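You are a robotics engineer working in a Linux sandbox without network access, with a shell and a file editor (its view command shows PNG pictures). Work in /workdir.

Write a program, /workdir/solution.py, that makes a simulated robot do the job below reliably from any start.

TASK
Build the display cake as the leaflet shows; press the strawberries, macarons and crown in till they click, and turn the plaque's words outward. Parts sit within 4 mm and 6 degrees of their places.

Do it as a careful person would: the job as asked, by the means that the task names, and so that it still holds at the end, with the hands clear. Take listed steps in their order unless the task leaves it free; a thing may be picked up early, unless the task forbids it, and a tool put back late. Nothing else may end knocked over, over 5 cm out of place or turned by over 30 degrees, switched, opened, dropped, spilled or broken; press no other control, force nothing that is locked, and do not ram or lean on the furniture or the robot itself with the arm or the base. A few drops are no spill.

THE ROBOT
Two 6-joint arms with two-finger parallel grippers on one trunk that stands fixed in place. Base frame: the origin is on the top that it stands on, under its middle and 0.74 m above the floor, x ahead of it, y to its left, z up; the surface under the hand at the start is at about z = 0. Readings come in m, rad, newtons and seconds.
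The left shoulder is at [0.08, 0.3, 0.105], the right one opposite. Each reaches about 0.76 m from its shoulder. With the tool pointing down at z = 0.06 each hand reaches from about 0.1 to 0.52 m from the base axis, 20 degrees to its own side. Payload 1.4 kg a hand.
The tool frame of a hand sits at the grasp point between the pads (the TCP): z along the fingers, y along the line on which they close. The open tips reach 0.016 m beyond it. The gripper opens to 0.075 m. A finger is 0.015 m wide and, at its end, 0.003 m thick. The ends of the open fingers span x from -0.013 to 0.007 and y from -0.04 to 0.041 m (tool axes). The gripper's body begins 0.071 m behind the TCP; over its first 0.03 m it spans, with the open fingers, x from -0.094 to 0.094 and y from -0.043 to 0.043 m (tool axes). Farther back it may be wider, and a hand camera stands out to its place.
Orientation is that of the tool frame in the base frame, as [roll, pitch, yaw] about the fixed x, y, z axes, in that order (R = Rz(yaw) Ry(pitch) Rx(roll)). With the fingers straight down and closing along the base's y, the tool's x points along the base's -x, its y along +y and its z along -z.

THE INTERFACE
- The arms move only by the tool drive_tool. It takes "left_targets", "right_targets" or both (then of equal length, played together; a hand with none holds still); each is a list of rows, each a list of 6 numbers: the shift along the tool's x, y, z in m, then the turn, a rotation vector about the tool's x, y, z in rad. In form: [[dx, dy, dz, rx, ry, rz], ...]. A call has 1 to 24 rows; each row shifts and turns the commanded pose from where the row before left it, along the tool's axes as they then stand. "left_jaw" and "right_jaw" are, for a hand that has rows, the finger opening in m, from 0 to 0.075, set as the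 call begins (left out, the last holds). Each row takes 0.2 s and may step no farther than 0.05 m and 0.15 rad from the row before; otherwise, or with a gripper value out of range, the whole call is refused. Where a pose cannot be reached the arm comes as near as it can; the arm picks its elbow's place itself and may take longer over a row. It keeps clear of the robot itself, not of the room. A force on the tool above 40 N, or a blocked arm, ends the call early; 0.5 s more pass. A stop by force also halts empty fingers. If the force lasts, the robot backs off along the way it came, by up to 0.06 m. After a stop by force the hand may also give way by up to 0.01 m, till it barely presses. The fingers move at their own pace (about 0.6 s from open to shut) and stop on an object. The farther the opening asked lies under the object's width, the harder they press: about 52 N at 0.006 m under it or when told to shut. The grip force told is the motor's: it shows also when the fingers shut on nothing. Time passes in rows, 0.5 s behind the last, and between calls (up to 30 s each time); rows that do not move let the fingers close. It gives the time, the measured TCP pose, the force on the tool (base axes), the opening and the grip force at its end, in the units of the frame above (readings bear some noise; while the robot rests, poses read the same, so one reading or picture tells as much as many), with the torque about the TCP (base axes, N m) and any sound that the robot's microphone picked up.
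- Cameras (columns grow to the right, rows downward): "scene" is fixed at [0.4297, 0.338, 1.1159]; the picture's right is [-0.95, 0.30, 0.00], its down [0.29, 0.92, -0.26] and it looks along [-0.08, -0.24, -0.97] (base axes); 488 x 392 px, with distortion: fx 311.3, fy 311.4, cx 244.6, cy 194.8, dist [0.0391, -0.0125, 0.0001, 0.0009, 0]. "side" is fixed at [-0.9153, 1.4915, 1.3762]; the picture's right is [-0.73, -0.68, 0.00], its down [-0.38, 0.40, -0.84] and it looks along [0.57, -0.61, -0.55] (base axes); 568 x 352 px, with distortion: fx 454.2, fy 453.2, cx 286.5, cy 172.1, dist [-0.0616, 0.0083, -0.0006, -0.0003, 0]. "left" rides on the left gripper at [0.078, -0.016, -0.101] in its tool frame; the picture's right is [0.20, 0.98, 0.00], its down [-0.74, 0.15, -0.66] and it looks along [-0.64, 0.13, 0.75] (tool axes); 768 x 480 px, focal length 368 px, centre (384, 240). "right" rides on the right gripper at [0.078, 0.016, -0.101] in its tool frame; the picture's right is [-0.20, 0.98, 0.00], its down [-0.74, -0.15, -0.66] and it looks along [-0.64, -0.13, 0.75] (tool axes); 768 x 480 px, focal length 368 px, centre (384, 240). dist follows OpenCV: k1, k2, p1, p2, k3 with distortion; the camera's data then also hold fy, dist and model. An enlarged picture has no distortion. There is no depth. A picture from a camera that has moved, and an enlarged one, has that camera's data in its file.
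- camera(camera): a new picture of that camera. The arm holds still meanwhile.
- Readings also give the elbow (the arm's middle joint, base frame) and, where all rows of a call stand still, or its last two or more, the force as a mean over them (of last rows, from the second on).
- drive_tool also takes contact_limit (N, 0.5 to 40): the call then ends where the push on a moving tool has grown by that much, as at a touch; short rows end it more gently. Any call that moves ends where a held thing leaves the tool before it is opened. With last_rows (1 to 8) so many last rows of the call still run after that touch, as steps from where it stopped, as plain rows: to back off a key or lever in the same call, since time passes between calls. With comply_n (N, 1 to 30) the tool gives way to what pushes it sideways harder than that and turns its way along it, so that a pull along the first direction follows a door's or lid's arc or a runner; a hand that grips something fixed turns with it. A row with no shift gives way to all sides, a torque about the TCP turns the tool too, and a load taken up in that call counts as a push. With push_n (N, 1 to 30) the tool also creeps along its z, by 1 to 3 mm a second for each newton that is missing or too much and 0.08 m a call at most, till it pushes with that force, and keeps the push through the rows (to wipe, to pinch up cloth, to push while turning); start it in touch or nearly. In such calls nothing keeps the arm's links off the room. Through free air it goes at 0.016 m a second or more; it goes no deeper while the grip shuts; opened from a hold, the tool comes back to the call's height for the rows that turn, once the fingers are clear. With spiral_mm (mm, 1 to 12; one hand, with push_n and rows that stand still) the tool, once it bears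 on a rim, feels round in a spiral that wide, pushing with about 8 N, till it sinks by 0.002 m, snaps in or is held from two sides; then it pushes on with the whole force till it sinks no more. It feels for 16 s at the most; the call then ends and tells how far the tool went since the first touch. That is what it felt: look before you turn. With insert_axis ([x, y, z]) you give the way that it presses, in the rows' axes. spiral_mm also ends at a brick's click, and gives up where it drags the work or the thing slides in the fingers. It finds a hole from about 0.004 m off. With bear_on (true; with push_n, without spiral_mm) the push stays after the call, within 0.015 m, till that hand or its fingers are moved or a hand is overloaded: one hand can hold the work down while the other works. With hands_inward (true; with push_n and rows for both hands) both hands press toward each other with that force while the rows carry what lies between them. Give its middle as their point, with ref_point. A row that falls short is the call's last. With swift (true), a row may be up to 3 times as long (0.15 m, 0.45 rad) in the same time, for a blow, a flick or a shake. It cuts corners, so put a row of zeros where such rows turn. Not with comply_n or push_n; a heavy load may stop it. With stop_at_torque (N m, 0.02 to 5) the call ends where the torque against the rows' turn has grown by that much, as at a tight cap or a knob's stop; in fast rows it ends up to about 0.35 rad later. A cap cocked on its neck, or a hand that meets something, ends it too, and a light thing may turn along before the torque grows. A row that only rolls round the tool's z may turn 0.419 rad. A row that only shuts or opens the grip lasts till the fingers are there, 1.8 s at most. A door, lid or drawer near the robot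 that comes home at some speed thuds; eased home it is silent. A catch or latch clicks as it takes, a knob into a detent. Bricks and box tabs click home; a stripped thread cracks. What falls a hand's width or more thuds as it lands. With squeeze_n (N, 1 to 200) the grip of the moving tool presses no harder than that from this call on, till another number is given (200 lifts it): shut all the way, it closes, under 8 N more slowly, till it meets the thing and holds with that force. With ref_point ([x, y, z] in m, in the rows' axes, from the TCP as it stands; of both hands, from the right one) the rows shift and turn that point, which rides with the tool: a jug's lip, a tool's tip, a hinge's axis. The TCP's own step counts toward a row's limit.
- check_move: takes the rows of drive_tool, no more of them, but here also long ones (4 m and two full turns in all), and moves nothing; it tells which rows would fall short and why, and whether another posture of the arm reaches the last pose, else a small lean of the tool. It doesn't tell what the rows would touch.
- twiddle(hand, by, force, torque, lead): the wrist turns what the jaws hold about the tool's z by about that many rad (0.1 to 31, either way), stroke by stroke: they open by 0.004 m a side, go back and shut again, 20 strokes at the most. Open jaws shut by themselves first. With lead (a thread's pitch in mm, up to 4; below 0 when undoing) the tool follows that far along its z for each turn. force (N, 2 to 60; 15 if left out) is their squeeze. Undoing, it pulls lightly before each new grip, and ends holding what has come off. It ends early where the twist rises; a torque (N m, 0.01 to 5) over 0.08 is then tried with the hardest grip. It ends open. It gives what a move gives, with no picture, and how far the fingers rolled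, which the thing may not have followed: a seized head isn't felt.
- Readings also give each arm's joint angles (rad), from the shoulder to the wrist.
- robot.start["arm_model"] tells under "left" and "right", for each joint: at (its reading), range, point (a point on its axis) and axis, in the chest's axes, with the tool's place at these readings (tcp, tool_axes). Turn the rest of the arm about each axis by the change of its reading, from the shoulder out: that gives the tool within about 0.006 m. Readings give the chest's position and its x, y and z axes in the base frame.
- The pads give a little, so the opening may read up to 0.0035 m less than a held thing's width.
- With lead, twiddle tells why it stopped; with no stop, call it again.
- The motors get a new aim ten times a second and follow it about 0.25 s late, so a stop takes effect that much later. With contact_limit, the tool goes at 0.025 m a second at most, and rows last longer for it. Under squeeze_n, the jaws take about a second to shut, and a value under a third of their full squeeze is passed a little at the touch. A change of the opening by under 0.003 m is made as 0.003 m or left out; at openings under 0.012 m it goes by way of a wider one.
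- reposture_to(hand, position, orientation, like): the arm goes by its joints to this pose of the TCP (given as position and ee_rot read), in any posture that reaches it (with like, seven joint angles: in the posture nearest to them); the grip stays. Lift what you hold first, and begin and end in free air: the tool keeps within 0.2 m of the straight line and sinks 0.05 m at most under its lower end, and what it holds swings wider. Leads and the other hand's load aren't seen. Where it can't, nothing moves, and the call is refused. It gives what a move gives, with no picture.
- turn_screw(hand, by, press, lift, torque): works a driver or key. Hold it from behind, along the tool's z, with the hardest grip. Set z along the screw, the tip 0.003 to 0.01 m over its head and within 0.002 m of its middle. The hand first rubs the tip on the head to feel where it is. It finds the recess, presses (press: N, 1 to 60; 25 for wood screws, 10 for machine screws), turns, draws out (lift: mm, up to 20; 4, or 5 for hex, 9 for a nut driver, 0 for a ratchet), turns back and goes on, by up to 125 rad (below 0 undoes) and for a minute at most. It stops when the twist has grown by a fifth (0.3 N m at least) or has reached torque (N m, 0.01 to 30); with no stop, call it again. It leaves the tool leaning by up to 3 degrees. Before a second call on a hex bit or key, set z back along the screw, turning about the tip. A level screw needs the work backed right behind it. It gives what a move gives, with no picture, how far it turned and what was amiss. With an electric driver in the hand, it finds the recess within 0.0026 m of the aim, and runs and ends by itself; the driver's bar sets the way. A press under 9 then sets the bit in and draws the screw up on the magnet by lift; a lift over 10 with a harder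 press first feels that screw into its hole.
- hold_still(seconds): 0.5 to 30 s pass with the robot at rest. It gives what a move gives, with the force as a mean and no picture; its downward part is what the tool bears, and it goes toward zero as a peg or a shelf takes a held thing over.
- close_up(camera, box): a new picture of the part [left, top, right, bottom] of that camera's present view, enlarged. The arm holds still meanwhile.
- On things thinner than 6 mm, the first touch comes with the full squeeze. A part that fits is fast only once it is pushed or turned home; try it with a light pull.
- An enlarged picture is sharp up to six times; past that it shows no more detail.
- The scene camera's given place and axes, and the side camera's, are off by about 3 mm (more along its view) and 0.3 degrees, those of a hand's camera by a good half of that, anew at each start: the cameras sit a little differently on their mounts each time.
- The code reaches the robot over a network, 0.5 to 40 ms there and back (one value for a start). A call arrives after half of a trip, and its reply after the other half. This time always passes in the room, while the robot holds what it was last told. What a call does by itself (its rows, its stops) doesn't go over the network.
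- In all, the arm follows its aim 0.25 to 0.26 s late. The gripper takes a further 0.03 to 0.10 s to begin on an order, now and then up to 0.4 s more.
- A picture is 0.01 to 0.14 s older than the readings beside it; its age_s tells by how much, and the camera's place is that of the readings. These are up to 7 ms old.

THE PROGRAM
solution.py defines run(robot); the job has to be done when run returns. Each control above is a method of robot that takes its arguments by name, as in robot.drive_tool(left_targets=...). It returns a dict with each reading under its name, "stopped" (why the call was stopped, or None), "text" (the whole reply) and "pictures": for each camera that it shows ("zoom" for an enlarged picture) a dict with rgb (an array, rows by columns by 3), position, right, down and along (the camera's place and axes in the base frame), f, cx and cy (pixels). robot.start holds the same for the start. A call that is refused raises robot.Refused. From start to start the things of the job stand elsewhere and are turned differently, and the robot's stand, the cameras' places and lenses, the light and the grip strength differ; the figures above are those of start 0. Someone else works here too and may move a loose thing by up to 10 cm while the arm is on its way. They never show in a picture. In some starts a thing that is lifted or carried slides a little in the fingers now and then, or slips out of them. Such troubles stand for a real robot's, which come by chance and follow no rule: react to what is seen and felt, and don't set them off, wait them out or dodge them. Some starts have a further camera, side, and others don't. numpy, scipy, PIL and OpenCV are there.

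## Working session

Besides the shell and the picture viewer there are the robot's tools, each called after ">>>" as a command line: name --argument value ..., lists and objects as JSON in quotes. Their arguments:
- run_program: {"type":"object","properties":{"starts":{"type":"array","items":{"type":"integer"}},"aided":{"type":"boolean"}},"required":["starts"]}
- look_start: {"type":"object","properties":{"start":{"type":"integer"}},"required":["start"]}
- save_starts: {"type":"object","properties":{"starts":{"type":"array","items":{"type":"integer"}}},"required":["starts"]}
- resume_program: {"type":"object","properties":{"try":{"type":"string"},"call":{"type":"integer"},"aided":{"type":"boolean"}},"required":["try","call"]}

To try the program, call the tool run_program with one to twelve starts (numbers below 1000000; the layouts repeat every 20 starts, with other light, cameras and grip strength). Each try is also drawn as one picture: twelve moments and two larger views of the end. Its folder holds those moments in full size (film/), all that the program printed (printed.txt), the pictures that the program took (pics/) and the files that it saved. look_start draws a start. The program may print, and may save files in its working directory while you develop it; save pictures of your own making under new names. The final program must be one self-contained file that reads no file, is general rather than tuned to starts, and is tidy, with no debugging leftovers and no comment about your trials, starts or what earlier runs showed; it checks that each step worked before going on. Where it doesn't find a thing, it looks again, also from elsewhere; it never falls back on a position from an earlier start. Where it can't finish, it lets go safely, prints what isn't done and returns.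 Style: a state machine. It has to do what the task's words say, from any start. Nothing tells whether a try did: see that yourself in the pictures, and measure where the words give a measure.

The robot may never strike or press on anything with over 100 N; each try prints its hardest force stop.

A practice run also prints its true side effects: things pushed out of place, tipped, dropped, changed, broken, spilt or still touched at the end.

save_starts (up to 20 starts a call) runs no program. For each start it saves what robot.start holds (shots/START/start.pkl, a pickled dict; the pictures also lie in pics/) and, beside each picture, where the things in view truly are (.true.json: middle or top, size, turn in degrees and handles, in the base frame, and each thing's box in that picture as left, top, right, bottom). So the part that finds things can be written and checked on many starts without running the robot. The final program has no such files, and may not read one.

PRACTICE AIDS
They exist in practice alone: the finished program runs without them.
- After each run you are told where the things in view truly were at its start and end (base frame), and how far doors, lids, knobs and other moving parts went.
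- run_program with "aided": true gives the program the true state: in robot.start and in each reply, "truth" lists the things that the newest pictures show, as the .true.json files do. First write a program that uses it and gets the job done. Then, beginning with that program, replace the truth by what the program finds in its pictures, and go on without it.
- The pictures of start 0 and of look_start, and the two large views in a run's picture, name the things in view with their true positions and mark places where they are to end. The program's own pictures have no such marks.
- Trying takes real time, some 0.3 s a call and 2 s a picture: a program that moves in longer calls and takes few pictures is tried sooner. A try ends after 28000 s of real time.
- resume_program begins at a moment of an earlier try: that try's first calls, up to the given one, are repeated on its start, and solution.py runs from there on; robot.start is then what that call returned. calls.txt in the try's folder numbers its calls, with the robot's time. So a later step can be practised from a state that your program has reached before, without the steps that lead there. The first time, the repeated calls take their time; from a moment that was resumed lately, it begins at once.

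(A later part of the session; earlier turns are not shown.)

```bash
cd /workdir && cat src/g_looking.py
```

```text
# ---------------------------------------------------------------- looking

AREAS = {"left": ((-250, 140), (110, 530)), "right": ((-200, 290), (-530, -110)), "middle": ((-200, 125), (-150, 150))}
HOME_AREA = {STRAWBERRY: "left", MACARON: "left", CROWN: "left", PLAQUE: "left", PILLAR: "right", TIER: "right", CANDLE: "right"}
SLIM, PINCH = (PILLAR, CANDLE, PLAQUE), np.array([-0.002, 0, 0.006])
PARKING = np.array(list(itertools.product(np.arange(-0.4, 2.1, 0.4), (-0.9, -0.3, 0.2, 0.7), (0.7, 1.2, 1.7, 1.9),
                                          (0.2, 1.0), [0], [0])))


def gripped(kind, pose):
    """The hold that the shutting jaws give a part at a pose in the tool's frame: midway, and square if it is slim."""
    middle = apply(pose, kind.shape.centre)
    if kind in SLIM:
        R = swing(pose[:3, 2], pose[:3, 2] * [1, 0, 1])
        pose = frame(R, middle - R @ middle) @ pose
    points = apply(pose, kind.shape.points[kind.shape.points[:, 2] > (TIER_TOP + 15) / 1000 * (kind is TIER)])
    return shifted(pose, [0, -(points[:, 1].min() + points[:, 1].max()) / 2, 0])


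def held_sighting(view, kind, hold, bodies, down):
    """Find a part between the pads, in a view whose pose is in the tool's frame: as it was held, slid down, or turned."""
    def pitched(angles):
        return [frame(R, PINCH - R @ PINCH) @ hold for R in rot(1, angles)]

    def fitted(poses, shift, pitch, expected=None):
        return recognise(view, kind, poses, [], bodies, (shift, 0.0012, shift, 0.04, pitch, 0.04), False, expected)

    hold = gripped(kind, hold) if kind in SLIM else hold
    pitch = 0.017 if kind in SLIM or kind is TIER else 0.04
    kept = fitted(pitched(np.array([0, -3, 3]) * pitch) + upturned(kind, hold), 0.003, pitch, hold)
    if kept.share > 0.85 and kept.quality > 0.4:
        return kept
    slid = fitted([shifted(hold, way * unit(down * [1, 0, 1])) for way in (0.006, 0.011, 0.016, 0.021)], 0.003, pitch)
    swung = fitted(pitched(0.16 * np.r_[-5:-1, 2:6]), 0.004, 0.12)
    return max(((kept, 0.0), (slid, 0.15), (swung, 0.3)), key=lambda entry: entry[0].rank - entry[1])[0]


def stripes_up(view, pose):
    """A candle's pose, turned end for end if need be so that its plain end is the foot."""
    side = 0.004 * unit(apply(inverse(pose), view.eye) * [1, 1, 0])
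    ends = side + np.linspace((0.005, 0.04), (0.017, 0.052), 60, axis=1)[..., None] * UP
    red = np.log(sample(view.rgb, view.project(apply(pose, ends)))[..., 0] + 10)
    foot, top = np.ptp(red - ndimage.median_filter(red, (1, 25)), axis=1)
    return pose @ frame(rot(0, np.pi), 0.057 * UP) if foot > top and pose[2, 2] < 0.9 else pose


def words_upright(view, pose):
    """The plaque's pose, turned so that its words are on its -x face and, if the view shows them, the right way up."""
    side = np.sign(apply(inverse(pose), view.eye)[0])
    y, z = np.meshgrid(np.linspace(-0.02, 0.02, 50), np.linspace(0.013, 0.035, 30))
    brightness = sample(view.rgb, view.project(apply(pose, np.stack([0 * y + 0.003 * side, y, z], -1)))).mean(-1)
    ink = brightness > np.percentile(brightness, 30) + 0.25 * view.white.mean()
    written = ink.mean() > 0.06
    if written and ink[z > 0.03].mean() < 0.2 * ink.mean():
        pose = flipped(PLAQUE, pose)
    return pose @ frame(rot(2, 0.0 if written == (side < 0) else np.pi))


class Eyes:
    """Finds the cake and the parts with the cameras, and keeps the world up to date."""

    def __init__(self, body, world):
        self.body, self.world = body, world
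        pictures = body.robot.start["pictures"]
        self.poses = {name: camera_pose(pictures[name]) for name in ("scene", "side") if name in pictures}
        self.whites = {name: guess_white(pictures[name]["rgb"]) for name in self.poses}
        self.unseen = np.zeros((0, 3))

    def fixed_view(self, camera, points=None, picture=None):
        """A view of a fixed camera, with the robot's own parts marked as covered."""
        picture = picture or self.body.picture(camera, self.poses[camera], points)
        given = camera_pose(self.body.robot.start["pictures"][camera])
        view = View(picture, self.poses[camera] @ inverse(given) @ camera_pose(picture), self.whites[camera])
        for arm in self.body.arms.values():
            centres, radii = arm.spheres(arm.q, arm.width, arm.load())
            view.cover(centres, radii + (0.008 if arm.calibrated else 0.016))
            view.cover(arm_base(arm.hand) - np.outer([-0.03, 0.02, 0.07], UP), [0.055] * 3)
        view.cover(np.linspace((0, 0, 0.02), (-0.19, 0, 0.6), 15), np.r_[0.06, 0.05, [0.035] * 13])
        return view

    def area_points(self, area):
        return apply(self.world.station, block(*AREAS[area], (0, 60)) / 1000)

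    def find_layout(self, view):
        """Find the station and the cake, coarsely, in a whole view."""
        poses = level_poses(np.arange(0.21, 0.53, 0.008), np.arange(-0.24, 0.241, 0.008), np.arange(-0.34, 0.35, 0.02))
        self.world.station = best_level_pose(poses, station_score(view, frame(p=poses[:, :3, 3].mean(0)), 0.006))
        self.find_cake_coarsely(view)

    def find_cake_coarsely(self, view):
        steps, station = np.arange(-0.15, 0.151, 0.006), self.world.station
        poses = station @ level_poses(steps, steps, np.arange(-0.5, 0.51, 0.05))
        self.world.move_cake(best_level_pose(poses, cake_score(view, station)))

    def fix_station(self, views):
        for step in (0.0025, 0.001, 0.0004):
            station, steps = self.world.station, np.arange(-8, 9) * step
            scores = [station_score(view, station, max(step, 0.001)) for view in views]
            self.world.station = best_level_pose(station @ level_poses(steps, steps, steps / 0.35),
                                                 lambda poses: sum(score(poses) for score in scores))

    def move_to_any(self, arm, goals, solids=None):
        """Move an arm to the first of some joint vectors to which there is a way. Returns whether there was one."""
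        space = Space(arm, solids or self.world.solids(), arm.width, arm.load(), self.body.other(arm))
        for margin, goal in itertools.product((0.03, 0.012), goals):
            route = space.route(arm.q, goal, margin)
            if route:
                self.body.travel(arm, route)
                return True
        return False

    def park(self, arms, points, solids=None):
        """Move arms to where they hide the fewest of some points from the scene camera; a loaded one stays low."""
        eye = self.poses["scene"][:3, 3]
        rays, solids = unit(points - eye), solids or self.world.solids()
        for arm in arms:
            q = PARKING * [SIDE[arm.hand], 1, 1, 1, 1, 1]
            free = Space(arm, solids, FULL_OPENING, arm.load(), self.body.other(arm)).gaps(q, 0.06) > 0.035
            if arm.part:
                places = arm.tool_at(q)[:, :3, 3]
                free &= (places[:, 2] < 0.25) & (self.world.levels(places[:, None] + ring(0.05, 4)) < 0.02).all(1)
            q = np.vstack([arm.q, q[free]])
            centres, radii = arm.spheres(q, arm.width, arm.load())
            along = (centres - eye) @ rays.T
            hidden = np.any(np.sum((centres - eye) ** 2, -1)[..., None] - along ** 2 < (radii[:, None] + 0.015) ** 2, 1)
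            cost = hidden.mean(1) + 0.03 * np.linalg.norm((q - arm.q) * JOINT_COST, axis=1)
            self.move_to_any(arm, [q[i] for i in np.argsort(cost)[:4] if cost[i] < cost[0] - 0.005], solids)

    def table_points(self, areas=tuple(AREAS)):
        grids = [np.meshgrid(np.linspace(*AREAS[area][0], 9), np.linspace(*AREAS[area][1], 9), 20.0) for area in areas]
        return apply(self.world.station, np.vstack([np.stack(grid, -1).reshape(-1, 3) for grid in grids]) / 1000)

    def fix_cake(self, camera="scene", anchor=False):
        """Fit the cake in an enlarged view. With anchor the camera's height is corrected too. Returns the view."""
        world = self.world
        view = self.fixed_view(camera, apply(world.cake, block((-170, 120), (-130, 130), (0, 110)) / 1000))
        others = [(part.kind.shape, part.pose) for part in world.parts if part.seat is not None]
        starts = [world.cake, best_shift(view, CAKE, world.cake, others, 40, np.arange(-0.12, 0.13, 0.04))]
        spread = (0.05, 0.05, 0.01 if anchor else 0.0005, 0.003, 0.003, 0.2)
        for _ in range(2):
            fit = max((fit_pose([view], CAKE, start, others, (8, 5, 3, 2.5), world.cake, spread) for start in starts),
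                      key=lambda fit: fit.share)
            white = icing_white(view, fit.pose) if anchor and fit.share > 0.3 else None
            if white is not None:
                view.white = self.whites[camera] = white
            starts = [fit.pose]
        if fit.share < 0.3 or fit.count < 60:
            raise Trouble("the cake doesn't show")
        world.move_cake(fit.pose)
        if anchor:
            correction = world.cake @ inverse(fit.pose)
            self.poses[camera], view.pose = correction @ self.poses[camera], correction @ view.pose
        return view

    def cake_stayed(self):
        """Whether the scene camera shows the cake where it was."""
        before = self.world.cake
        self.fix_cake()
        off = difference(self.world.cake, before)
        return np.linalg.norm(off[:3]) < 0.003 and abs(off[5]) < 0.02

    def first_survey(self):
        world, arms = self.world, self.body.arms.values()
        self.find_layout(self.fixed_view("scene", picture=self.body.robot.start["pictures"]["scene"]))
        unknown_parts = [slab(world.station, (-260, 300), (-530, 530), (0, 92))]
        self.park(arms, self.table_points(), world.solids() + unknown_parts)
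        self.find_layout(self.fixed_view("scene"))
        views = {"middle": self.fix_cake(anchor=True)}
        views.update({area: self.fixed_view("scene", self.area_points(area)) for area in ("left", "right")})
        self.fix_station(views.values())
        world.parts = []
        world.find_in_racks(views.values())
        self.search(views)

    def survey(self, camera="scene", behind=False):
        """With the arms out of the way, look again at the cake and at the loose parts. Returns the view of the cake.

        With behind, the arms move off what they hid in the last survey.
        """
        world = self.world
        self.park(self.body.arms.values(), np.vstack([self.table_points()] + [self.unseen] * 8 * behind))
        views = {area: self.fixed_view(camera, self.area_points(area)) for area in ("left", "right")}
        if camera == "scene":
            try:
                views["middle"] = self.fix_cake()
            except Trouble:
                self.find_cake_coarsely(self.fixed_view(camera))
                views["middle"] = self.fix_cake()
        else:
            views["middle"] = self.fixed_view(camera, self.area_points("middle"))
        for part in [part for part in world.parts if part.loose]:
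            strength = 0.6 if part.kind in (CANDLE, PLAQUE) else 0.3
            if camera == "scene" and any(world.contradicts(view, part, strength) for view in views.values()):
                world.forget(part)
        self.search(views)
        return views["middle"]

    def sweep(self, kind):
        """Look over the table with the hands' cameras till a missing part of a kind is found."""
        missing = self.world.missing(kind)
        for area in sorted(AREAS, key=lambda name: name != HOME_AREA[kind]):
            (x0, x1), (y0, y1) = AREAS[area]
            for x, y in itertools.product(np.linspace(x0, x1, 5)[1::2], np.linspace(y0, y1, 5)[1::2]):
                arm = self.visit(apply(self.world.station, np.array([x, y, 20]) / 1000), UP, (0.26, 0.36))
                if arm:
                    self.world.find_parts(self.body.hand_view(arm), kind)
                if self.world.missing(kind) < missing:
                    return

    def visit(self, point, toward, distances=(0.16, 0.28), without=None):
        """Bring a hand's camera to where it sees a point, from about a direction or its opposite. Returns that arm."""
        world = self.world
        for arm in sorted(self.body.arms.values(), key=lambda arm: -SIDE[arm.hand] * point[1]):
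            q = viewpoints(arm, point, distances)
            q = q[Space(arm, world.solids(), FULL_OPENING).gaps(q, 0.05) > 0.03]
            eyes = (arm.tool_at(q) @ arm.mount)[:, :3, 3]
            facing = np.abs(unit(eyes - point) @ toward)
            for i in np.argsort(np.linalg.norm((q - arm.q) * JOINT_COST, axis=1) - 3 * np.minimum(facing, 0.8))[:12]:
                if facing[i] > 0.4 and not screened(eyes[i], point[None], world.bodies(without))[0]:
                    self.make_way(arm)
                    space = Space(arm, world.solids(), FULL_OPENING, None, self.body.other(arm))
                    route = space.gaps(q[i]) > 0.02 and space.route(arm.q, q[i])
                    if route:
                        with contextlib.suppress(Barred):
                            self.body.travel(arm, route, FULL_OPENING)
                            return arm
        return None

    def make_way(self, arm):
        """Send the other arm aside unless it is there."""
        other = self.body.other(arm)
        goals = np.array([aside(other.hand, yaw) for yaw in (1.4, 1.8, 1.0)])
        goals = goals[Space(other, self.world.solids(), FULL_OPENING, other.load(), arm).gaps(goals) > 0.02]
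        if not np.any(np.abs(goals - other.q).max(1) < 0.1):
            self.move_to_any(other, goals)

    def search(self, views):
        points = {area: self.table_points([area]) for area in views}
        self.unseen = np.vstack([points[area][~view.shows(view.project(points[area]))] for area, view in views.items()])
        for kind in (TIER, STRAWBERRY, MACARON, CANDLE, PLAQUE, CROWN, PILLAR):
            for area in sorted(views, key=lambda name: name != HOME_AREA[kind]):
                self.world.find_parts(views[area], kind)

    def calibrate(self, arm, count=6):
        """Learn an arm's errors by looking at the cake from unlike postures."""
        world = self.world
        arm.forget_errors()
        q = viewpoints(arm, apply(world.cake, [-0.02, 0, 0.06]), (0.2, 0.33))
        space = Space(arm, world.solids(), FULL_OPENING, None, self.body.other(arm))
        q = q[space.gaps(q, 0.06) > 0.039]
        visited, whites, misses = [arm.q], [], []
        arm.white = guess_white(self.body.robot.start["pictures"][arm.hand]["rgb"])
        for _ in range(2 * count):
            if len(arm.sightings) >= count and max(misses) < 3:
                break
            goal = q[np.argmax(cdist(q, visited).min(1))]
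            visited.append(goal)
            route = space.route(arm.q, goal, 0.03)
            if route is None:
                continue
            self.body.travel(arm, route, FULL_OPENING)
            view = self.body.hand_view(arm)
            if not whites:
                view.white = guess_white(view.rgb)
            pose = best_shift(view, CAKE, world.cake, (), 60 if len(arm.sightings) < 3 else 20, np.arange(-0.1, 0.11, 0.05))
            for reaches in ((14, 10, 6, 4), (4, 2.5, 2.5)):
                fit = fit_pose([view], CAKE, pose, (), reaches, spread=(0.05,) * 3 + (0.2,) * 3)
                pose, white = fit.pose, icing_white(view, fit.pose) if fit.share > 0.3 else None
                view.white = view.white if white is None else white
            if fit.share > 0.45 and fit.count > 150:
                whites.append(view.white)
                arm.white = np.median(whites, 0)
                arm.sight(view, fit, world.cake)
                misses = arm.calibrate()
                if len(misses) > 3 and misses.max() > 4:
                    del arm.sightings[misses.argmax()]
                    misses = arm.calibrate()
        if len(arm.sightings) < 4:
            raise Trouble(f"the {arm.hand} camera doesn't find the cake")
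        self.park(self.body.arms.values(), self.table_points(["middle"]))
        arm.calibrated = self.cake_stayed()

    def seat_from_hand(self, arm, seat):
        """A seat's pose as this hand's camera sees it now; where that shows too little, as the scene camera does."""
        view, world = self.body.hand_view(arm), self.world
        shape, pose = CAKE, world.cake
        if seat.kind in (CROWN, CANDLE):
            shape, pose = TIER.shape, world.cake @ frame(p=[0, 0, TIER_FOOT / 1000])
        others = [body for body in world.bodies() if body[0] is not shape]
        others += [(arm.part.kind.shape, arm.tool @ arm.hold)] if arm.part else []
        spread = (0.003,) * 3 + (0.005, 0.005, 0.01 if shape is CAKE else 0.03)
        fit = fit_pose([view], shape, pose, others, (9, 6, 4, 2.5), spread=spread)
        if fit.share > 0.45 and fit.count > 40:
            return fit.pose @ inverse(pose) @ world.cake @ seat.local
        if not self.cake_stayed():
            raise Trouble("the cake isn't where it was")
        return world.cake @ seat.local

    def part_from_hand(self, arm, part):
        """Look at a loose part from close by, and correct its pose. Returns the sighting."""
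        world, kind = self.world, part.kind
        view = self.body.hand_view(arm, around(part.middle, 1.25 * kind.shape.radius + 0.015))
        poses = [part.pose] + world.resting_near(view, kind, view.project(part.middle))
        sighting, bodies = Sighting(), world.bodies(part)
        for square in (True, False) if kind in (TIER, PLAQUE) else (False,):
            sighting = sighting or recognise(view, kind, poses, world.ground(), bodies, resting(square), True, part.pose)
        if sighting:
            about_face = kind is PLAQUE and sighting.pose[:3, 0] @ part.pose[:3, 0] < 0
            part.pose = world.grounded(view, kind, sighting.pose) @ frame(rot(2, np.pi * about_face))
            if kind is CANDLE:
                part.pose = stripes_up(view, part.pose)
        return sighting

    def part_in_seat(self, arm, seat):
        """Whether a hand's camera shows the part upright in its seat: from where it is, or else from elsewhere.

        The plaque is looked in the face, where its tilt and its words show.
        """
        part = seat.part
        outward = unit(part.middle * [1, 1, 0] - self.world.cake[:3, 3] + 0.03 * UP)
        for toward in rot(2, np.array([0, 0.5, -0.5])) @ outward if part.kind is PLAQUE else (None, outward, UP):
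            arm = arm if toward is None else self.visit(part.middle, toward, without=part) or arm
            view = arm and self.body.hand_view(arm, around(part.middle, part.kind.shape.radius + 0.015))
            if view and self.world.in_seat(view, seat):
                if part.kind is not PLAQUE or np.allclose(words_upright(view, part.pose), part.pose):
                    return True
        return False

    def part_in_hand(self, arm, holder):
        """Look with an arm's camera at what it or the other one holds. Returns the sighting, in this arm's tool frame."""
        kind, tool = holder.part.kind, arm.tool
        view = self.body.hand_view(arm, around(apply(holder.tool @ holder.hold, kind.shape.centre), kind.shape.radius + 0.01))
        view.pose = inverse(tool) @ view.pose
        bodies = [(shape, inverse(tool) @ pose) for shape, pose in self.world.bodies()]
        if holder is arm:
            return held_sighting(view, kind, arm.hold, bodies, -tool[2, :3])
        giver = inverse(tool) @ holder.tool
        pose, bodies = giver @ holder.hold, bodies + hand_bodies(giver, holder.width)
        return recognise(view, kind, [pose], [], bodies, (0.004,) * 3 + (0.06,) * 3, False, pose)

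    def read_words(self, part):
        """Look at a face of the plaque, and turn its pose to suit its words. Returns whether it is there."""
        arm = self.visit(part.middle, part.pose[:3, 0], without=part)
        if arm is None:
            raise Trouble("no camera gets a view of the plaque's face")
        sighting = self.part_from_hand(arm, part)
        if sighting and sighting.share > 0.6:
            part.pose, part.words_known = words_upright(self.body.hand_view(arm, around(part.middle, 0.04)), part.pose), True
        return part.words_known
```

```bash
cd /workdir && cat src/f_planning.py
```

```text
# ---------------------------------------------------------------- planning

JOINT_COST = np.array([0.45, 0.45, 0.4, 0.28, 0.2, 0.14])
LINKS = sum(len(spheres) for spheres in LINK_SPHERES)
# The controller keeps a hand, as commanded, a margin away from these cores of the bases and the shoulders.
KEEP_OUT = {hand: [slab(np.eye(4), (45, 75), (y - 84, y + 84), (0, 48)) for y in (300, -300)]
            + [post(np.eye(4), (60, -300 * SIDE[hand]), 45, 84, 126)] for hand in HANDS}
SHOULDER_CORE, KEEP_OUT_MARGIN = 0.025, 0.028


def sphere_gaps(centres, radii, other_centres, other_radii):
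    """For sets of spheres (..., n, 3): the least gap of each set to one other set."""
    points = centres.reshape(-1, 3)
    r = np.broadcast_to(radii, centres.shape[:-1]).ravel()
    reach = (other_radii.max() + 0.04 + r)[:, None]
    near = np.nonzero(np.all((points > other_centres.min(0) - reach) & (points < other_centres.max(0) + reach), 1))[0]
    gaps = np.full(len(points), 0.04)
    for batch in np.array_split(near, len(near) // 20000 + 1):
        if len(batch):
            gaps[batch] = (cdist(points[batch], other_centres) - other_radii).min(1) - r[batch]
    return gaps.reshape(centres.shape[:-1]).min(-1)


def aside(hand, yaw=1.4):
    """A posture in which an arm leaves the table to the other one."""
    return np.array([yaw * SIDE[hand], -0.3, 1.6, 0.9, 0, 0])


def padded(centres, radii, extra):
    """An arm's spheres, with those of its links enlarged."""
    return centres, radii + extra * (np.arange(len(radii)) >= len(radii) - LINKS)


class Space:
    """The free space of one arm, with a given opening and load, among solids.

    The other arm counts as it stands if it is given, else as standing aside.
    """

    def __init__(self, arm, solids, opening, load=None, other=None):
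        self.arm, self.solids, self.opening, self.load = arm, solids, opening, load
        hand = OTHER[arm.hand]
        spheres = other.spheres(other.q, other.width, other.load()) if other else arm_spheres(hand, aside(hand), FULL_OPENING)
        self.other = padded(*spheres, 0.015)

    def gaps(self, q, enough=0.03):
        """The clearance at joint vectors; negative too where they are out of reach. The links keep 1 cm more."""
        q = np.asarray(q)
        gaps, valid = np.full(q.shape[:-1], -1.0), self.arm.room(q) > 0
        if valid.any():
            centres, radii = padded(*self.arm.spheres(q[valid], self.opening, self.load), 0.01)
            shoulder = np.broadcast_to(arm_base(self.arm.hand), (len(centres), 1, 3))
            trunk = np.concatenate([centres[:, -LINKS:3 - LINKS], shoulder], 1)
            own = np.linalg.norm(centres[:, :-LINKS, None] - trunk[:, None], axis=-1) - radii[:-LINKS, None] - 0.052
            gaps[valid] = np.min([clearance(centres, radii, self.solids, enough), own.min((1, 2)),
                                  sphere_gaps(centres, radii, *self.other), self.allowance(q[valid], enough)], 0)
        return gaps

    def allowance(self, q, enough):
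        """How far the hand is from where the controller won't let it go."""
        arm = self.arm
        frames, hand = link_frames(arm.hand, q + arm.read + arm.sag - arm.q), hand_spheres(arm.hand, self.opening)
        centres, radii = apply(frames[3], hand[:, :3]), hand[:, 3] + KEEP_OUT_MARGIN
        shoulder = np.linalg.norm(centres - frames[0][:, None, :3, 3], axis=-1) - radii - SHOULDER_CORE
        return np.minimum(clearance(centres, radii, KEEP_OUT[arm.hand], enough), shoulder.min(1))

    def route(self, start, goal, margin=0.018):
        """Corners of a joint path that keeps a margin, except near ends that don't; None where none is found."""
        ends = np.array([start, goal])
        end_gaps, end_points = np.minimum(self.gaps(ends, margin + 0.01), margin), self.arm.tool_at(ends)[:, :3, 3]
        end_room = np.minimum(self.arm.room(ends), 0.02)

        def free(q):
            away = np.linalg.norm(self.arm.tool_at(q)[:, None, :3, 3] - end_points, axis=-1)
            needed = np.minimum((end_gaps - 0.002 + 0.2 * away).min(1), margin)
            return (self.gaps(q, margin + 0.01) >= needed) & (self.arm.room(q) >= end_room.min() - 0.005)

        def passable(a, b):
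            return free(np.linspace(a, b, int(np.abs((b - a) * JOINT_COST).sum() / 0.018) + 3)[1:-1]).all()

        if passable(start, goal):
            return [goal]
        rng = np.random.default_rng(0)
        raised = np.concatenate([self.arm.joints(shifted(self.arm.tool_at(ends), UP * z)) for z in (0.03, 0.06, 0.1, 0.15)])
        for count in (150, 500):
            along = start + rng.choice([0, 0, 0.3, 0.5, 0.7, 1, 1], (count, 1)) * (goal - start)
            scatter = rng.normal(size=(count, 6)) * rng.uniform(0.02, 0.16, (count, 1)) / JOINT_COST
            nodes = np.vstack([raised[np.isfinite(raised).all(1)], along + scatter - [0, 0.1, 0.1, 0, 0, 0]])
            nodes = np.vstack([ends, nodes[free(nodes)]])
            lengths, checked = cdist(nodes * JOINT_COST, nodes * JOINT_COST) ** 1.15 + 0.05, set()
            lengths[0, 1] = lengths[1, 0] = 0
            for _ in range(count):
                before = dijkstra(lengths, indices=1, return_predecessors=True)[1]
                if before[0] < 0:
                    break
                chain = [0]
                while chain[-1] != 1:
                    chain.append(before[chain[-1]])
                for i, j in zip(chain, chain[1:]):
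                    if (i, j) not in checked and not passable(nodes[i], nodes[j]):
                        lengths[i, j] = lengths[j, i] = 0
                        break
                    checked.add((i, j))
                else:
                    return list(nodes[chain[1:]])
        return None


def viewpoints(arm, point, distances, count=3000):
    """Joint vectors, within reach, from which the hand's camera sees a point just above the fingertips."""
    rng = np.random.default_rng(1)
    R = rot(2, rng.uniform(0, 2 * np.pi, count)) @ rot(1, rng.uniform(2.1, 3.1, count)) @ rot(2, rng.uniform(0, 2 * np.pi, count))
    cameras = frame(R @ rot(0, -0.3), point - R[:, :, 2] * rng.uniform(*distances, (count, 1)))
    q = arm.joints(cameras @ inverse(arm.mount))
    return q[arm.room(q) > 0.15]


FINGERTIP, HOVER, STANDOFF = 0.0155, 0.045, 0.05
JAW_SLACK, TIGHT_SLACK, WIDE_SLACK = 0.013, 0.007, 0.02
SKEWS = (-0.7, -0.35, 0.35, 0.7)
# The plaque's way into its slot: the leading corner's shift along the slot, its height, and the tilt.
SLOTTING = np.array([(-0.006, 0.014, 0.25), (-0.006, 0.002, 0.25), (0.0045, 0.002, 0.25),
                     (0.0045, 0.001, 0), (0.0045, -0.002, 0)])
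HANDOVER_COST, REGRIP_COST = 3.5, 18.0
# How awkward it is to place a part at each hold angle, in degrees. At -40 the camera looks along its axis.
AWKWARDNESS = ((-180, 40), (-105, 12), (-70, 8), (-40, 8), (-15, 4), (0, 1),
               (12, 0), (30, 0), (50, 1), (70, 3.5), (95, 9), (180, 40))


def hold_angle(hold):
    """The angle from the fingers to a held part's foot; positive where the foot points to the camera's side."""
    return np.arctan2(-hold[..., 0, 2], -hold[..., 2, 2])


def flipped(kind, pose):
    return pose @ frame(rot(0, np.pi), [0, 0, kind.low + kind.high])


def alike(kind, pose, count=36):
    """The poses, over turns about its axis, that leave a part the same."""
    count = {TIER: 4, PLAQUE: 1}.get(kind, count)
    return pose @ frame(rot(2, 2 * np.pi * np.arange(count) / count))


def nearest_tool(kind, pose, hold, tool):
    """Of the tool poses that give a hold on a part at a pose, the one that is turned least from a given one."""
    tools = alike(kind, pose, 720) @ inverse(hold)
    return tools[np.argmax(np.einsum("nij,ij->n", tools[:, :3, :3], tool[:3, :3]))]


class Holds:
    """Ways to hold a part: its poses in the tool's frame, the widths of the grip, their firmness, their ease for placing."""

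    def __init__(self, kind, poses, widths, firmness):
        self.kind, self.poses, self.widths, self.firmness = kind, np.array(poses), np.array(widths), np.array(firmness)
        angles = np.degrees(hold_angle(self.poses))
        self.ease = -np.interp(np.abs(angles) + 12 if kind is TIER else angles, *zip(*AWKWARDNESS))

    def tools(self, pose):
        """Tool poses (hold, turn) for a part at a pose."""
        return alike(self.kind, pose)[None] @ inverse(self.poses)[:, None]


@functools.cache
def all_holds(kind):
    """The holds in which nothing but the pads meets the part."""
    found, solids = [], part_solids(kind, np.eye(4))
    depths = ((0.004, -2.5), (0.0065, -1.0), (0.011, 0.0)) if kind in (PILLAR, CANDLE, PLAQUE) else ((0.0065, -1.0), (0.011, 0.0))
    for (z, width, spin), (depth, firmness) in itertools.product(kind.grips, depths):
        spheres = hand_spheres("left", width + 0.002)
        for angle in np.radians(np.arange(-180, 180, 10)):
            R = rot(1, angle + np.pi) @ rot(2, spin)
            pose = frame(R, [0.0015 - 0.4 * depth, 0, FINGERTIP - depth] - R[:, 2] * z)
            if clearance(apply(inverse(pose), spheres[:, :3]), spheres[:, 3], solids) > -0.0003:
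                found.append((pose, width, firmness - 4 * (width > 0.05)))
    return Holds(kind, *zip(*found))


def held(arm):
    """The hold that an arm has now; for a reversible part, either way up."""
    kind = arm.part.kind
    poses = [arm.hold] + [flipped(kind, arm.hold)] * kind.reversible
    return Holds(kind, poses, [arm.width + 0.002] * len(poses), [0.0] * len(poses))


def gap_merit(gaps):
    return -np.interp(gaps, [-0.004, 0, 0.002, 0.004, 0.007, 0.012], [40, 12, 6, 2.5, 0.8, 0])


def room_merit(room):
    return -np.interp(room, [0, 0.1, 0.3], [4, 1, 0])


def rate_descents(arm, holds, tools, solids, wanted=True, least=0.0015, slack=JAW_SLACK, rises=UP):
    """The merit of coming straight down to each tool pose with the jaws a little open; -inf where it can't be done."""
    merits = np.full(tools.shape[:2], -np.inf)
    q = arm.joints(np.stack([shifted(tools, rises * z) for z in (0, 0.008, 0.02, HOVER)]))
    room, reach = arm.room(q).min(0), np.linalg.norm((tools[..., :3, 3] - arm_base(arm.hand))[..., :2], axis=-1)
    posture = room_merit(room) - 1.5 * (1 + tools[..., 2, 2]) - 10 * np.maximum(reach - 0.45, 0) - arm.wariness(q[0])
    for width in np.unique(holds.widths):
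        chosen = (room > 0.04) & ((holds.widths == width) & wanted)[:, None]
        space, gaps = Space(arm, solids, width + slack), np.where(chosen, 0.012, -1.0)
        for step, spare in zip(q, (0, 0.0005, 0.001, 0.003)):
            chosen = gaps > least
            gaps[chosen] = np.minimum(gaps[chosen], space.gaps(step[chosen], 0.015) - spare)
        chosen = gaps > least
        merits[chosen] = (gap_merit(gaps) + posture)[chosen]
    return merits


class Plan:
    """A tool pose for an arm, with the hold that it gives on a part and the merit of going there."""

    def __init__(self, merit=-np.inf, arm=None, tool=None, hold=None, width=None, slack=JAW_SLACK, **details):
        self.merit, self.arm, self.tool, self.hold, self.width, self.slack = merit, arm, tool, hold, width, slack
        self.__dict__.update(details)

    def __bool__(self):
        return bool(np.isfinite(self.merit))


def best_of(plans):
    return max(plans, key=lambda plan: plan.merit, default=Plan())


def descent(arm, pose, solids, least=0.0015):
    """The best way for an arm to lower what it holds to a pose."""
    holds = held(arm)
    tools = holds.tools(pose)
    merits = rate_descents(arm, holds, tools, solids, least=least)
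    merits -= np.nan_to_num(np.linalg.norm((arm.joints(tools) - arm.q) * JOINT_COST, axis=-1)) - holds.ease[:, None]
    i, k = np.unravel_index(merits.argmax(), merits.shape)
    return Plan(merits[i, k], arm, tools[i, k], holds.poses[i], holds.widths[i])


def meetings(giver, kind, poses, width, merits):
    """Plans for the other hand to pinch a part that lies at one of the poses; their tools are in the giver's frame.

    merits tell what each of the kind's holds is worth to that hand.
    """
    holds, plans = all_holds(kind), []
    for i, pose in itertools.product(np.argsort(-merits)[:30], poses):
        if merits[i] > best_of(plans).merit - 3:
            tools = alike(kind, pose, 24) @ inverse(holds.poses[i])
            gaps = np.full(len(tools), 0.04)
            for back, retreat in ((0, None), (0, 0.0), (0.012, None), (0.03, None), (0, 0.015), (0, 0.035)):
                giving = hand_spheres(giver, width + (-0.002 if retreat is None else JAW_SLACK))
                taking = hand_spheres(OTHER[giver], holds.widths[i] + (JAW_SLACK if retreat is None else 0))
                gaps = np.minimum(gaps, sphere_gaps(apply(tools @ frame(p=-back * UP), taking[:, :3]), taking[:, 3],
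                                                    giving[:, :3] - (retreat or 0) * UP, giving[:, 3]))
                tools, gaps = tools[gaps > 0.002], gaps[gaps > 0.002]
            plans += [Plan(merits[i] + gap_merit(gap - 0.0015), None, tool, holds.poses[i], holds.widths[i])
                      for tool, gap in zip(tools, gaps)]
    return plans


class Prospects:
    """What each hold of a kind is worth to each arm on the way to a seat.

    A part goes there directly, by way of the other hand, or after being set down and gripped anew.
    Handovers count as hoped for until best() needs to know.
    """

    def __init__(self, kind, direct):
        self.kind, self.direct, self.hoped, self.known = kind, direct, {}, set()
        for hand, merits in direct.items():
            passed = -REGRIP_COST if kind is TIER else direct[OTHER[hand]].max() - HANDOVER_COST
            self.hoped[hand] = np.maximum(merits, max(passed, -REGRIP_COST))

    def best(self, hand, merits):
        """The hold whose prospect and given merit add up to the most, and that sum."""
        holds, hoped, direct = all_holds(self.kind), self.hoped[hand], self.direct[hand]
        while True:
            i = np.argmax(hoped + merits)
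            if (hand, i) in self.known or hoped[i] <= max(direct[i], -REGRIP_COST) or not np.isfinite(merits[i]):
                return i, hoped[i] + merits[i]
            poses = [holds.poses[i]] + [flipped(self.kind, holds.poses[i])] * self.kind.reversible
            meeting = best_of(meetings(hand, self.kind, poses, holds.widths[i], self.direct[OTHER[hand]] + holds.firmness))
            hoped[i] = max(direct[i], meeting.merit - HANDOVER_COST, -REGRIP_COST)
            self.known.add((hand, i))


class Planner:
    """Chooses how to pick, hand over, place, press and set down."""

    def __init__(self, body, world):
        self.body, self.world = body, world

    def placing_merits(self, arm, kind, seats):
        """For each hold of a kind, the merit of the best way to place it in one of the seats."""
        holds, solids = all_holds(kind), self.world.solids()
        rated = [rate_descents(arm, holds, holds.tools(self.world.cake @ seat.local), solids, holds.ease > -12) for seat in seats]
        return holds.ease + np.max(rated, (0, 2))

    def prospects(self, kind, seats):
        return Prospects(kind, {hand: self.placing_merits(arm, kind, seats) for hand, arm in self.body.arms.items()})

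    def pick(self, part, arm, prospects, tight=False, turn_cost=0.0):
        """The best way for an arm to pick a part up.

        Where it is tight, the jaws may open less and brush what is near, come in at a slant, or grip askew.
        rise is the direction in which the hand leaves again.
        """
        kind, plans, holds = part.kind, [], all_holds(part.kind)
        ways = [(0.0, JAW_SLACK, 0.0)]
        if tight:
            ways += [(0.0, TIGHT_SLACK, 2.0)] + [(skew, WIDE_SLACK, 25 * abs(skew)) for skew in SKEWS if not kind.period]
        for (skew, slack, cost), pose in itertools.product(ways, [part.pose] + [flipped(kind, part.pose)] * kind.reversible):
            solids = self.world.solids([part] * (not skew) + ["cloth"] * tight)
            tools = holds.tools(frame(rot(2, skew), part.middle - rot(2, skew) @ part.middle) @ pose)
            rises = unit(UP - 2.5 * tools[..., :3, 2] * (tight and abs(pose[2, 2]) < 0.9))
            merits = rate_descents(arm, holds, tools, solids, True, -0.003 if tight else 0.0015, slack, rises)
            merits += holds.firmness[:, None]
            merits -= turn_cost * np.sqrt(np.maximum(3 - np.einsum("...ij,ij", tools[..., :3, :3], arm.tool[:3, :3]), 0))
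            i, merit = prospects.best(arm.hand, merits.max(1))
            k = merits[i].argmax()
            plans.append(Plan(merit - cost - 3 * part.failures, arm, tools[i, k], holds.poses[i], holds.widths[i], slack,
                              part=part, tight=tight, rise=rises[i, k]))
        return best_of(plans)

    def place(self, arm, seats, least=0.0015):
        """The best way to one of the seats, counting how hard each order of filling them makes the later ones."""
        solids = self.world.solids()

        @functools.cache
        def onward(filled):
            taken = [solid for seat in filled for solid in part_solids(seat.kind, self.world.cake @ seat.local)]
            options = []
            for seat in seats:
                if seat not in filled:
                    plan = descent(arm, self.world.cake @ seat.local, solids + taken, least)
                    plan.seat = seat
                    options.append(((max(plan.merit, -25) if filled else plan.merit) + 0.9 * onward(filled | {seat})[0], plan))
            return max(options, key=lambda option: option[0], default=(0.0, None))

        return onward(frozenset())[1]

    def slotting(self, arm, tool):
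        """Tool poses that dip one corner of the plaque into the slot, draw it up to the slot's end and right it there."""
        (along, height, tilt), plans = SLOTTING.T, []
        for side in (1, -1):
            corner, R = np.array([0, 0.028 * side, 0]), rot(0, -side * tilt)
            tools = tool @ arm.hold @ frame(R, corner - R @ corner + np.c_[0 * along, side * along, height]) @ inverse(arm.hold)
            q = arm.joints(tools)
            gap = Space(arm, self.world.solids(), arm.width).gaps(q).min()
            plans.append(Plan(gap_merit(gap - 0.002) + room_merit(arm.room(q).min()), tools=tools))
        return best_of(plans).tools

    def free_spots(self, arm, radius):
        """Level spots on an arm's side of the table, far from other things and from each other."""
        world = self.world
        grid = np.stack(np.meshgrid(np.arange(-0.2, 0.1, 0.02), SIDE[arm.hand] * np.arange(0.17, 0.47, 0.02), 0.0), -1)
        spots = apply(world.station, grid.reshape(-1, 3))
        levels = world.levels(spots[:, None] + ring(radius + 0.01, 8))
        reach = np.linalg.norm((spots - arm_base(arm.hand))[:, :2], axis=1)
        spots = (spots + levels[:, :1] * UP)[(np.ptp(levels, axis=1) < 0.001) & (reach > 0.16) & (reach < 0.42)]
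        things = [solid for solid in world.solids() if solid.high[2] > 0.015]
        gaps, chosen = clearance(spots[:, None] + 0.015 * UP, np.array([radius]), things, 0.06), []
        for spot, gap in zip(spots[np.argsort(-gaps)], np.sort(-gaps)):
            if gap < 0 and all(np.linalg.norm(spot - other) > 0.05 for other in chosen):
                chosen.append(spot)
        return chosen[:4]

    def set_down(self, arm, prospects):
        """A way to lay what an arm holds where it can be gripped better, or at least safely; pose is where it will rest."""
        kind, plans = arm.part.kind, []
        rests = [tilt for tilt in kind.rests if tilt > 1 or kind not in (PILLAR, CANDLE, PLAQUE)]
        as_held = [abs(hold_angle(arm.hold))]
        for tilts, lift in ((rests, 0.0), (rests, 0.008), (as_held, 0.002), (as_held, 0.012)):
            for spot in self.free_spots(arm, kind.shape.radius):
                for pose in resting_poses(kind, spot, spot[2], tilts)[::2]:
                    plan = descent(arm, shifted(pose, UP * lift), self.world.solids())
                    if plan:
                        again = best_of(self.pick(Part(kind, pose), other, prospects) for other in self.body.arms.values())
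                        plan.merit, plan.pose = plan.merit + 2 * max(again.merit, -30), pose
                        plans.append(plan)
                if len(plans) > 4:
                    break
            if plans:
                break
        return best_of(plans)

    def meetings(self, giver, seats):
        """The meetings for what an arm holds, best first; the taker's camera should see the part as it comes."""
        taker, kind = self.body.other(giver), giver.part.kind
        merits = self.placing_merits(taker, kind, seats) + all_holds(kind).firmness
        plans = meetings(giver.hand, kind, held(giver).poses, giver.width + 0.002, merits)
        plans = sorted(plans, key=lambda plan: -plan.merit)[:40]
        points = apply(giver.hold, kind.shape.points[::len(kind.shape.points) // 40 + 1])
        for plan in plans:
            eye = (plan.tool @ frame(p=-STANDOFF * UP) @ taker.mount)[:3, 3]
            plan.merit -= 5 * screened(eye, points, hand_bodies(np.eye(4), giver.width)).mean()
        return sorted(plans, key=lambda plan: -plan.merit)

    def handover(self, giver, seats):
        """A way to pass a part to the other hand; stand is the giver's joint vector for it."""
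        taker, solids, plans = self.body.other(giver), self.world.solids(), []
        rng = np.random.default_rng(2)
        places = rng.uniform((0.2, -0.12, 0.15), (0.42, 0.12, 0.32), (12000, 3))
        tools = frame(Rotation.from_quat(rng.normal(size=(len(places), 4))).as_matrix(), places)
        stands = giver.joints(np.stack([tools, tools @ frame(p=-STANDOFF * UP)]))
        room = giver.room(stands).min(0)
        tools, stands, room = tools[room > 0.15], stands[:, room > 0.15], room[room > 0.15]
        for meeting in self.meetings(giver, seats)[:10]:
            q = taker.joints(np.stack([tools @ meeting.tool, tools @ meeting.tool @ frame(p=-STANDOFF * UP)]))
            least = np.minimum(room, taker.room(q).min(0))
            merits = np.where(least > 0.15, 2 * room_merit(least / 1.5) - 8 * (tools[:, 2, 3] - 0.15), -np.inf)
            merits -= np.linalg.norm((stands[0] - giver.q) * JOINT_COST, axis=1) + taker.wariness(q[0])
            for i in np.argsort(-merits)[:25]:
                if not np.isfinite(merits[i]):
                    break
                pair = ((giver, stands[:, i]), (taker, q[:, i]))
                giving, taking = (padded(*arm.spheres(at[0], FULL_OPENING), 0.015) for arm, at in pair)
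                apart = min(sphere_gaps(a[0][-LINKS:], a[1][-LINKS:], *b) for a, b in ((giving, taking), (taking, giving)))
                free = min(Space(arm, solids, FULL_OPENING).gaps(at).min() for arm, at in pair)
                if apart > 0.012 and free > 0.025:
                    plans.append(Plan(meeting.merit + merits[i], taker, tools[i] @ meeting.tool, meeting.hold, meeting.width,
                                      stand=stands[0, i]))
                    break
        return best_of(plans)

    def press(self, arm, seat):
        """A way to press a seated part down with the shut fingertips; point is where they touch it, in the tool's frame."""
        top = apply(self.world.cake @ seat.local, [0, 0, seat.kind.high if seat.kind is not CROWN else 0.012])
        grid = np.meshgrid(np.arange(24) * np.pi / 12, np.arange(0, 1.2, 0.1), np.arange(12) * np.pi / 6)
        yaw, tilt, roll = (a.ravel() for a in grid)
        R = rot(2, yaw) @ rot(1, np.pi - tilt) @ rot(2, roll)
        points = np.c_[0.001 - 0.0045 * np.clip(R[:, 2, 0] / 0.15, -1, 1), -0.002 * np.clip(R[:, 2, 1] / 0.15, -1, 1),
                       np.full(len(R), FINGERTIP)]
        tools = frame(R, top - np.einsum("nij,nj->ni", R, points))
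        q = arm.joints(np.stack([tools, shifted(tools, UP * 0.025)]))
        lean = 28 * leaning(arm.hand, np.nan_to_num(q[0]), points.mean(0))
        room = np.minimum(arm.room(q).min(0), arm.room(q[0] + lean) + 0.05)
        gaps = np.full(len(R), -1.0)
        gaps[room > -0.2] = Space(arm, self.world.solids([seat.part]), 0.0).gaps(q[:, room > -0.2]).min(0)
        merits = gap_merit(gaps / 1.5) + room_merit(room) + 20 * np.minimum(room, 0) - 2 * tilt - 10 * np.abs(lean[:, 3:]).max(1)
        merits -= np.linalg.norm((q[0] - arm.q) * JOINT_COST, axis=1) + arm.wariness(q[0])
        merits = np.where(gaps > 0.003, merits, -np.inf)
        i = merits.argmax()
        return Plan(merits[i], arm, tools[i], point=points[i])
```

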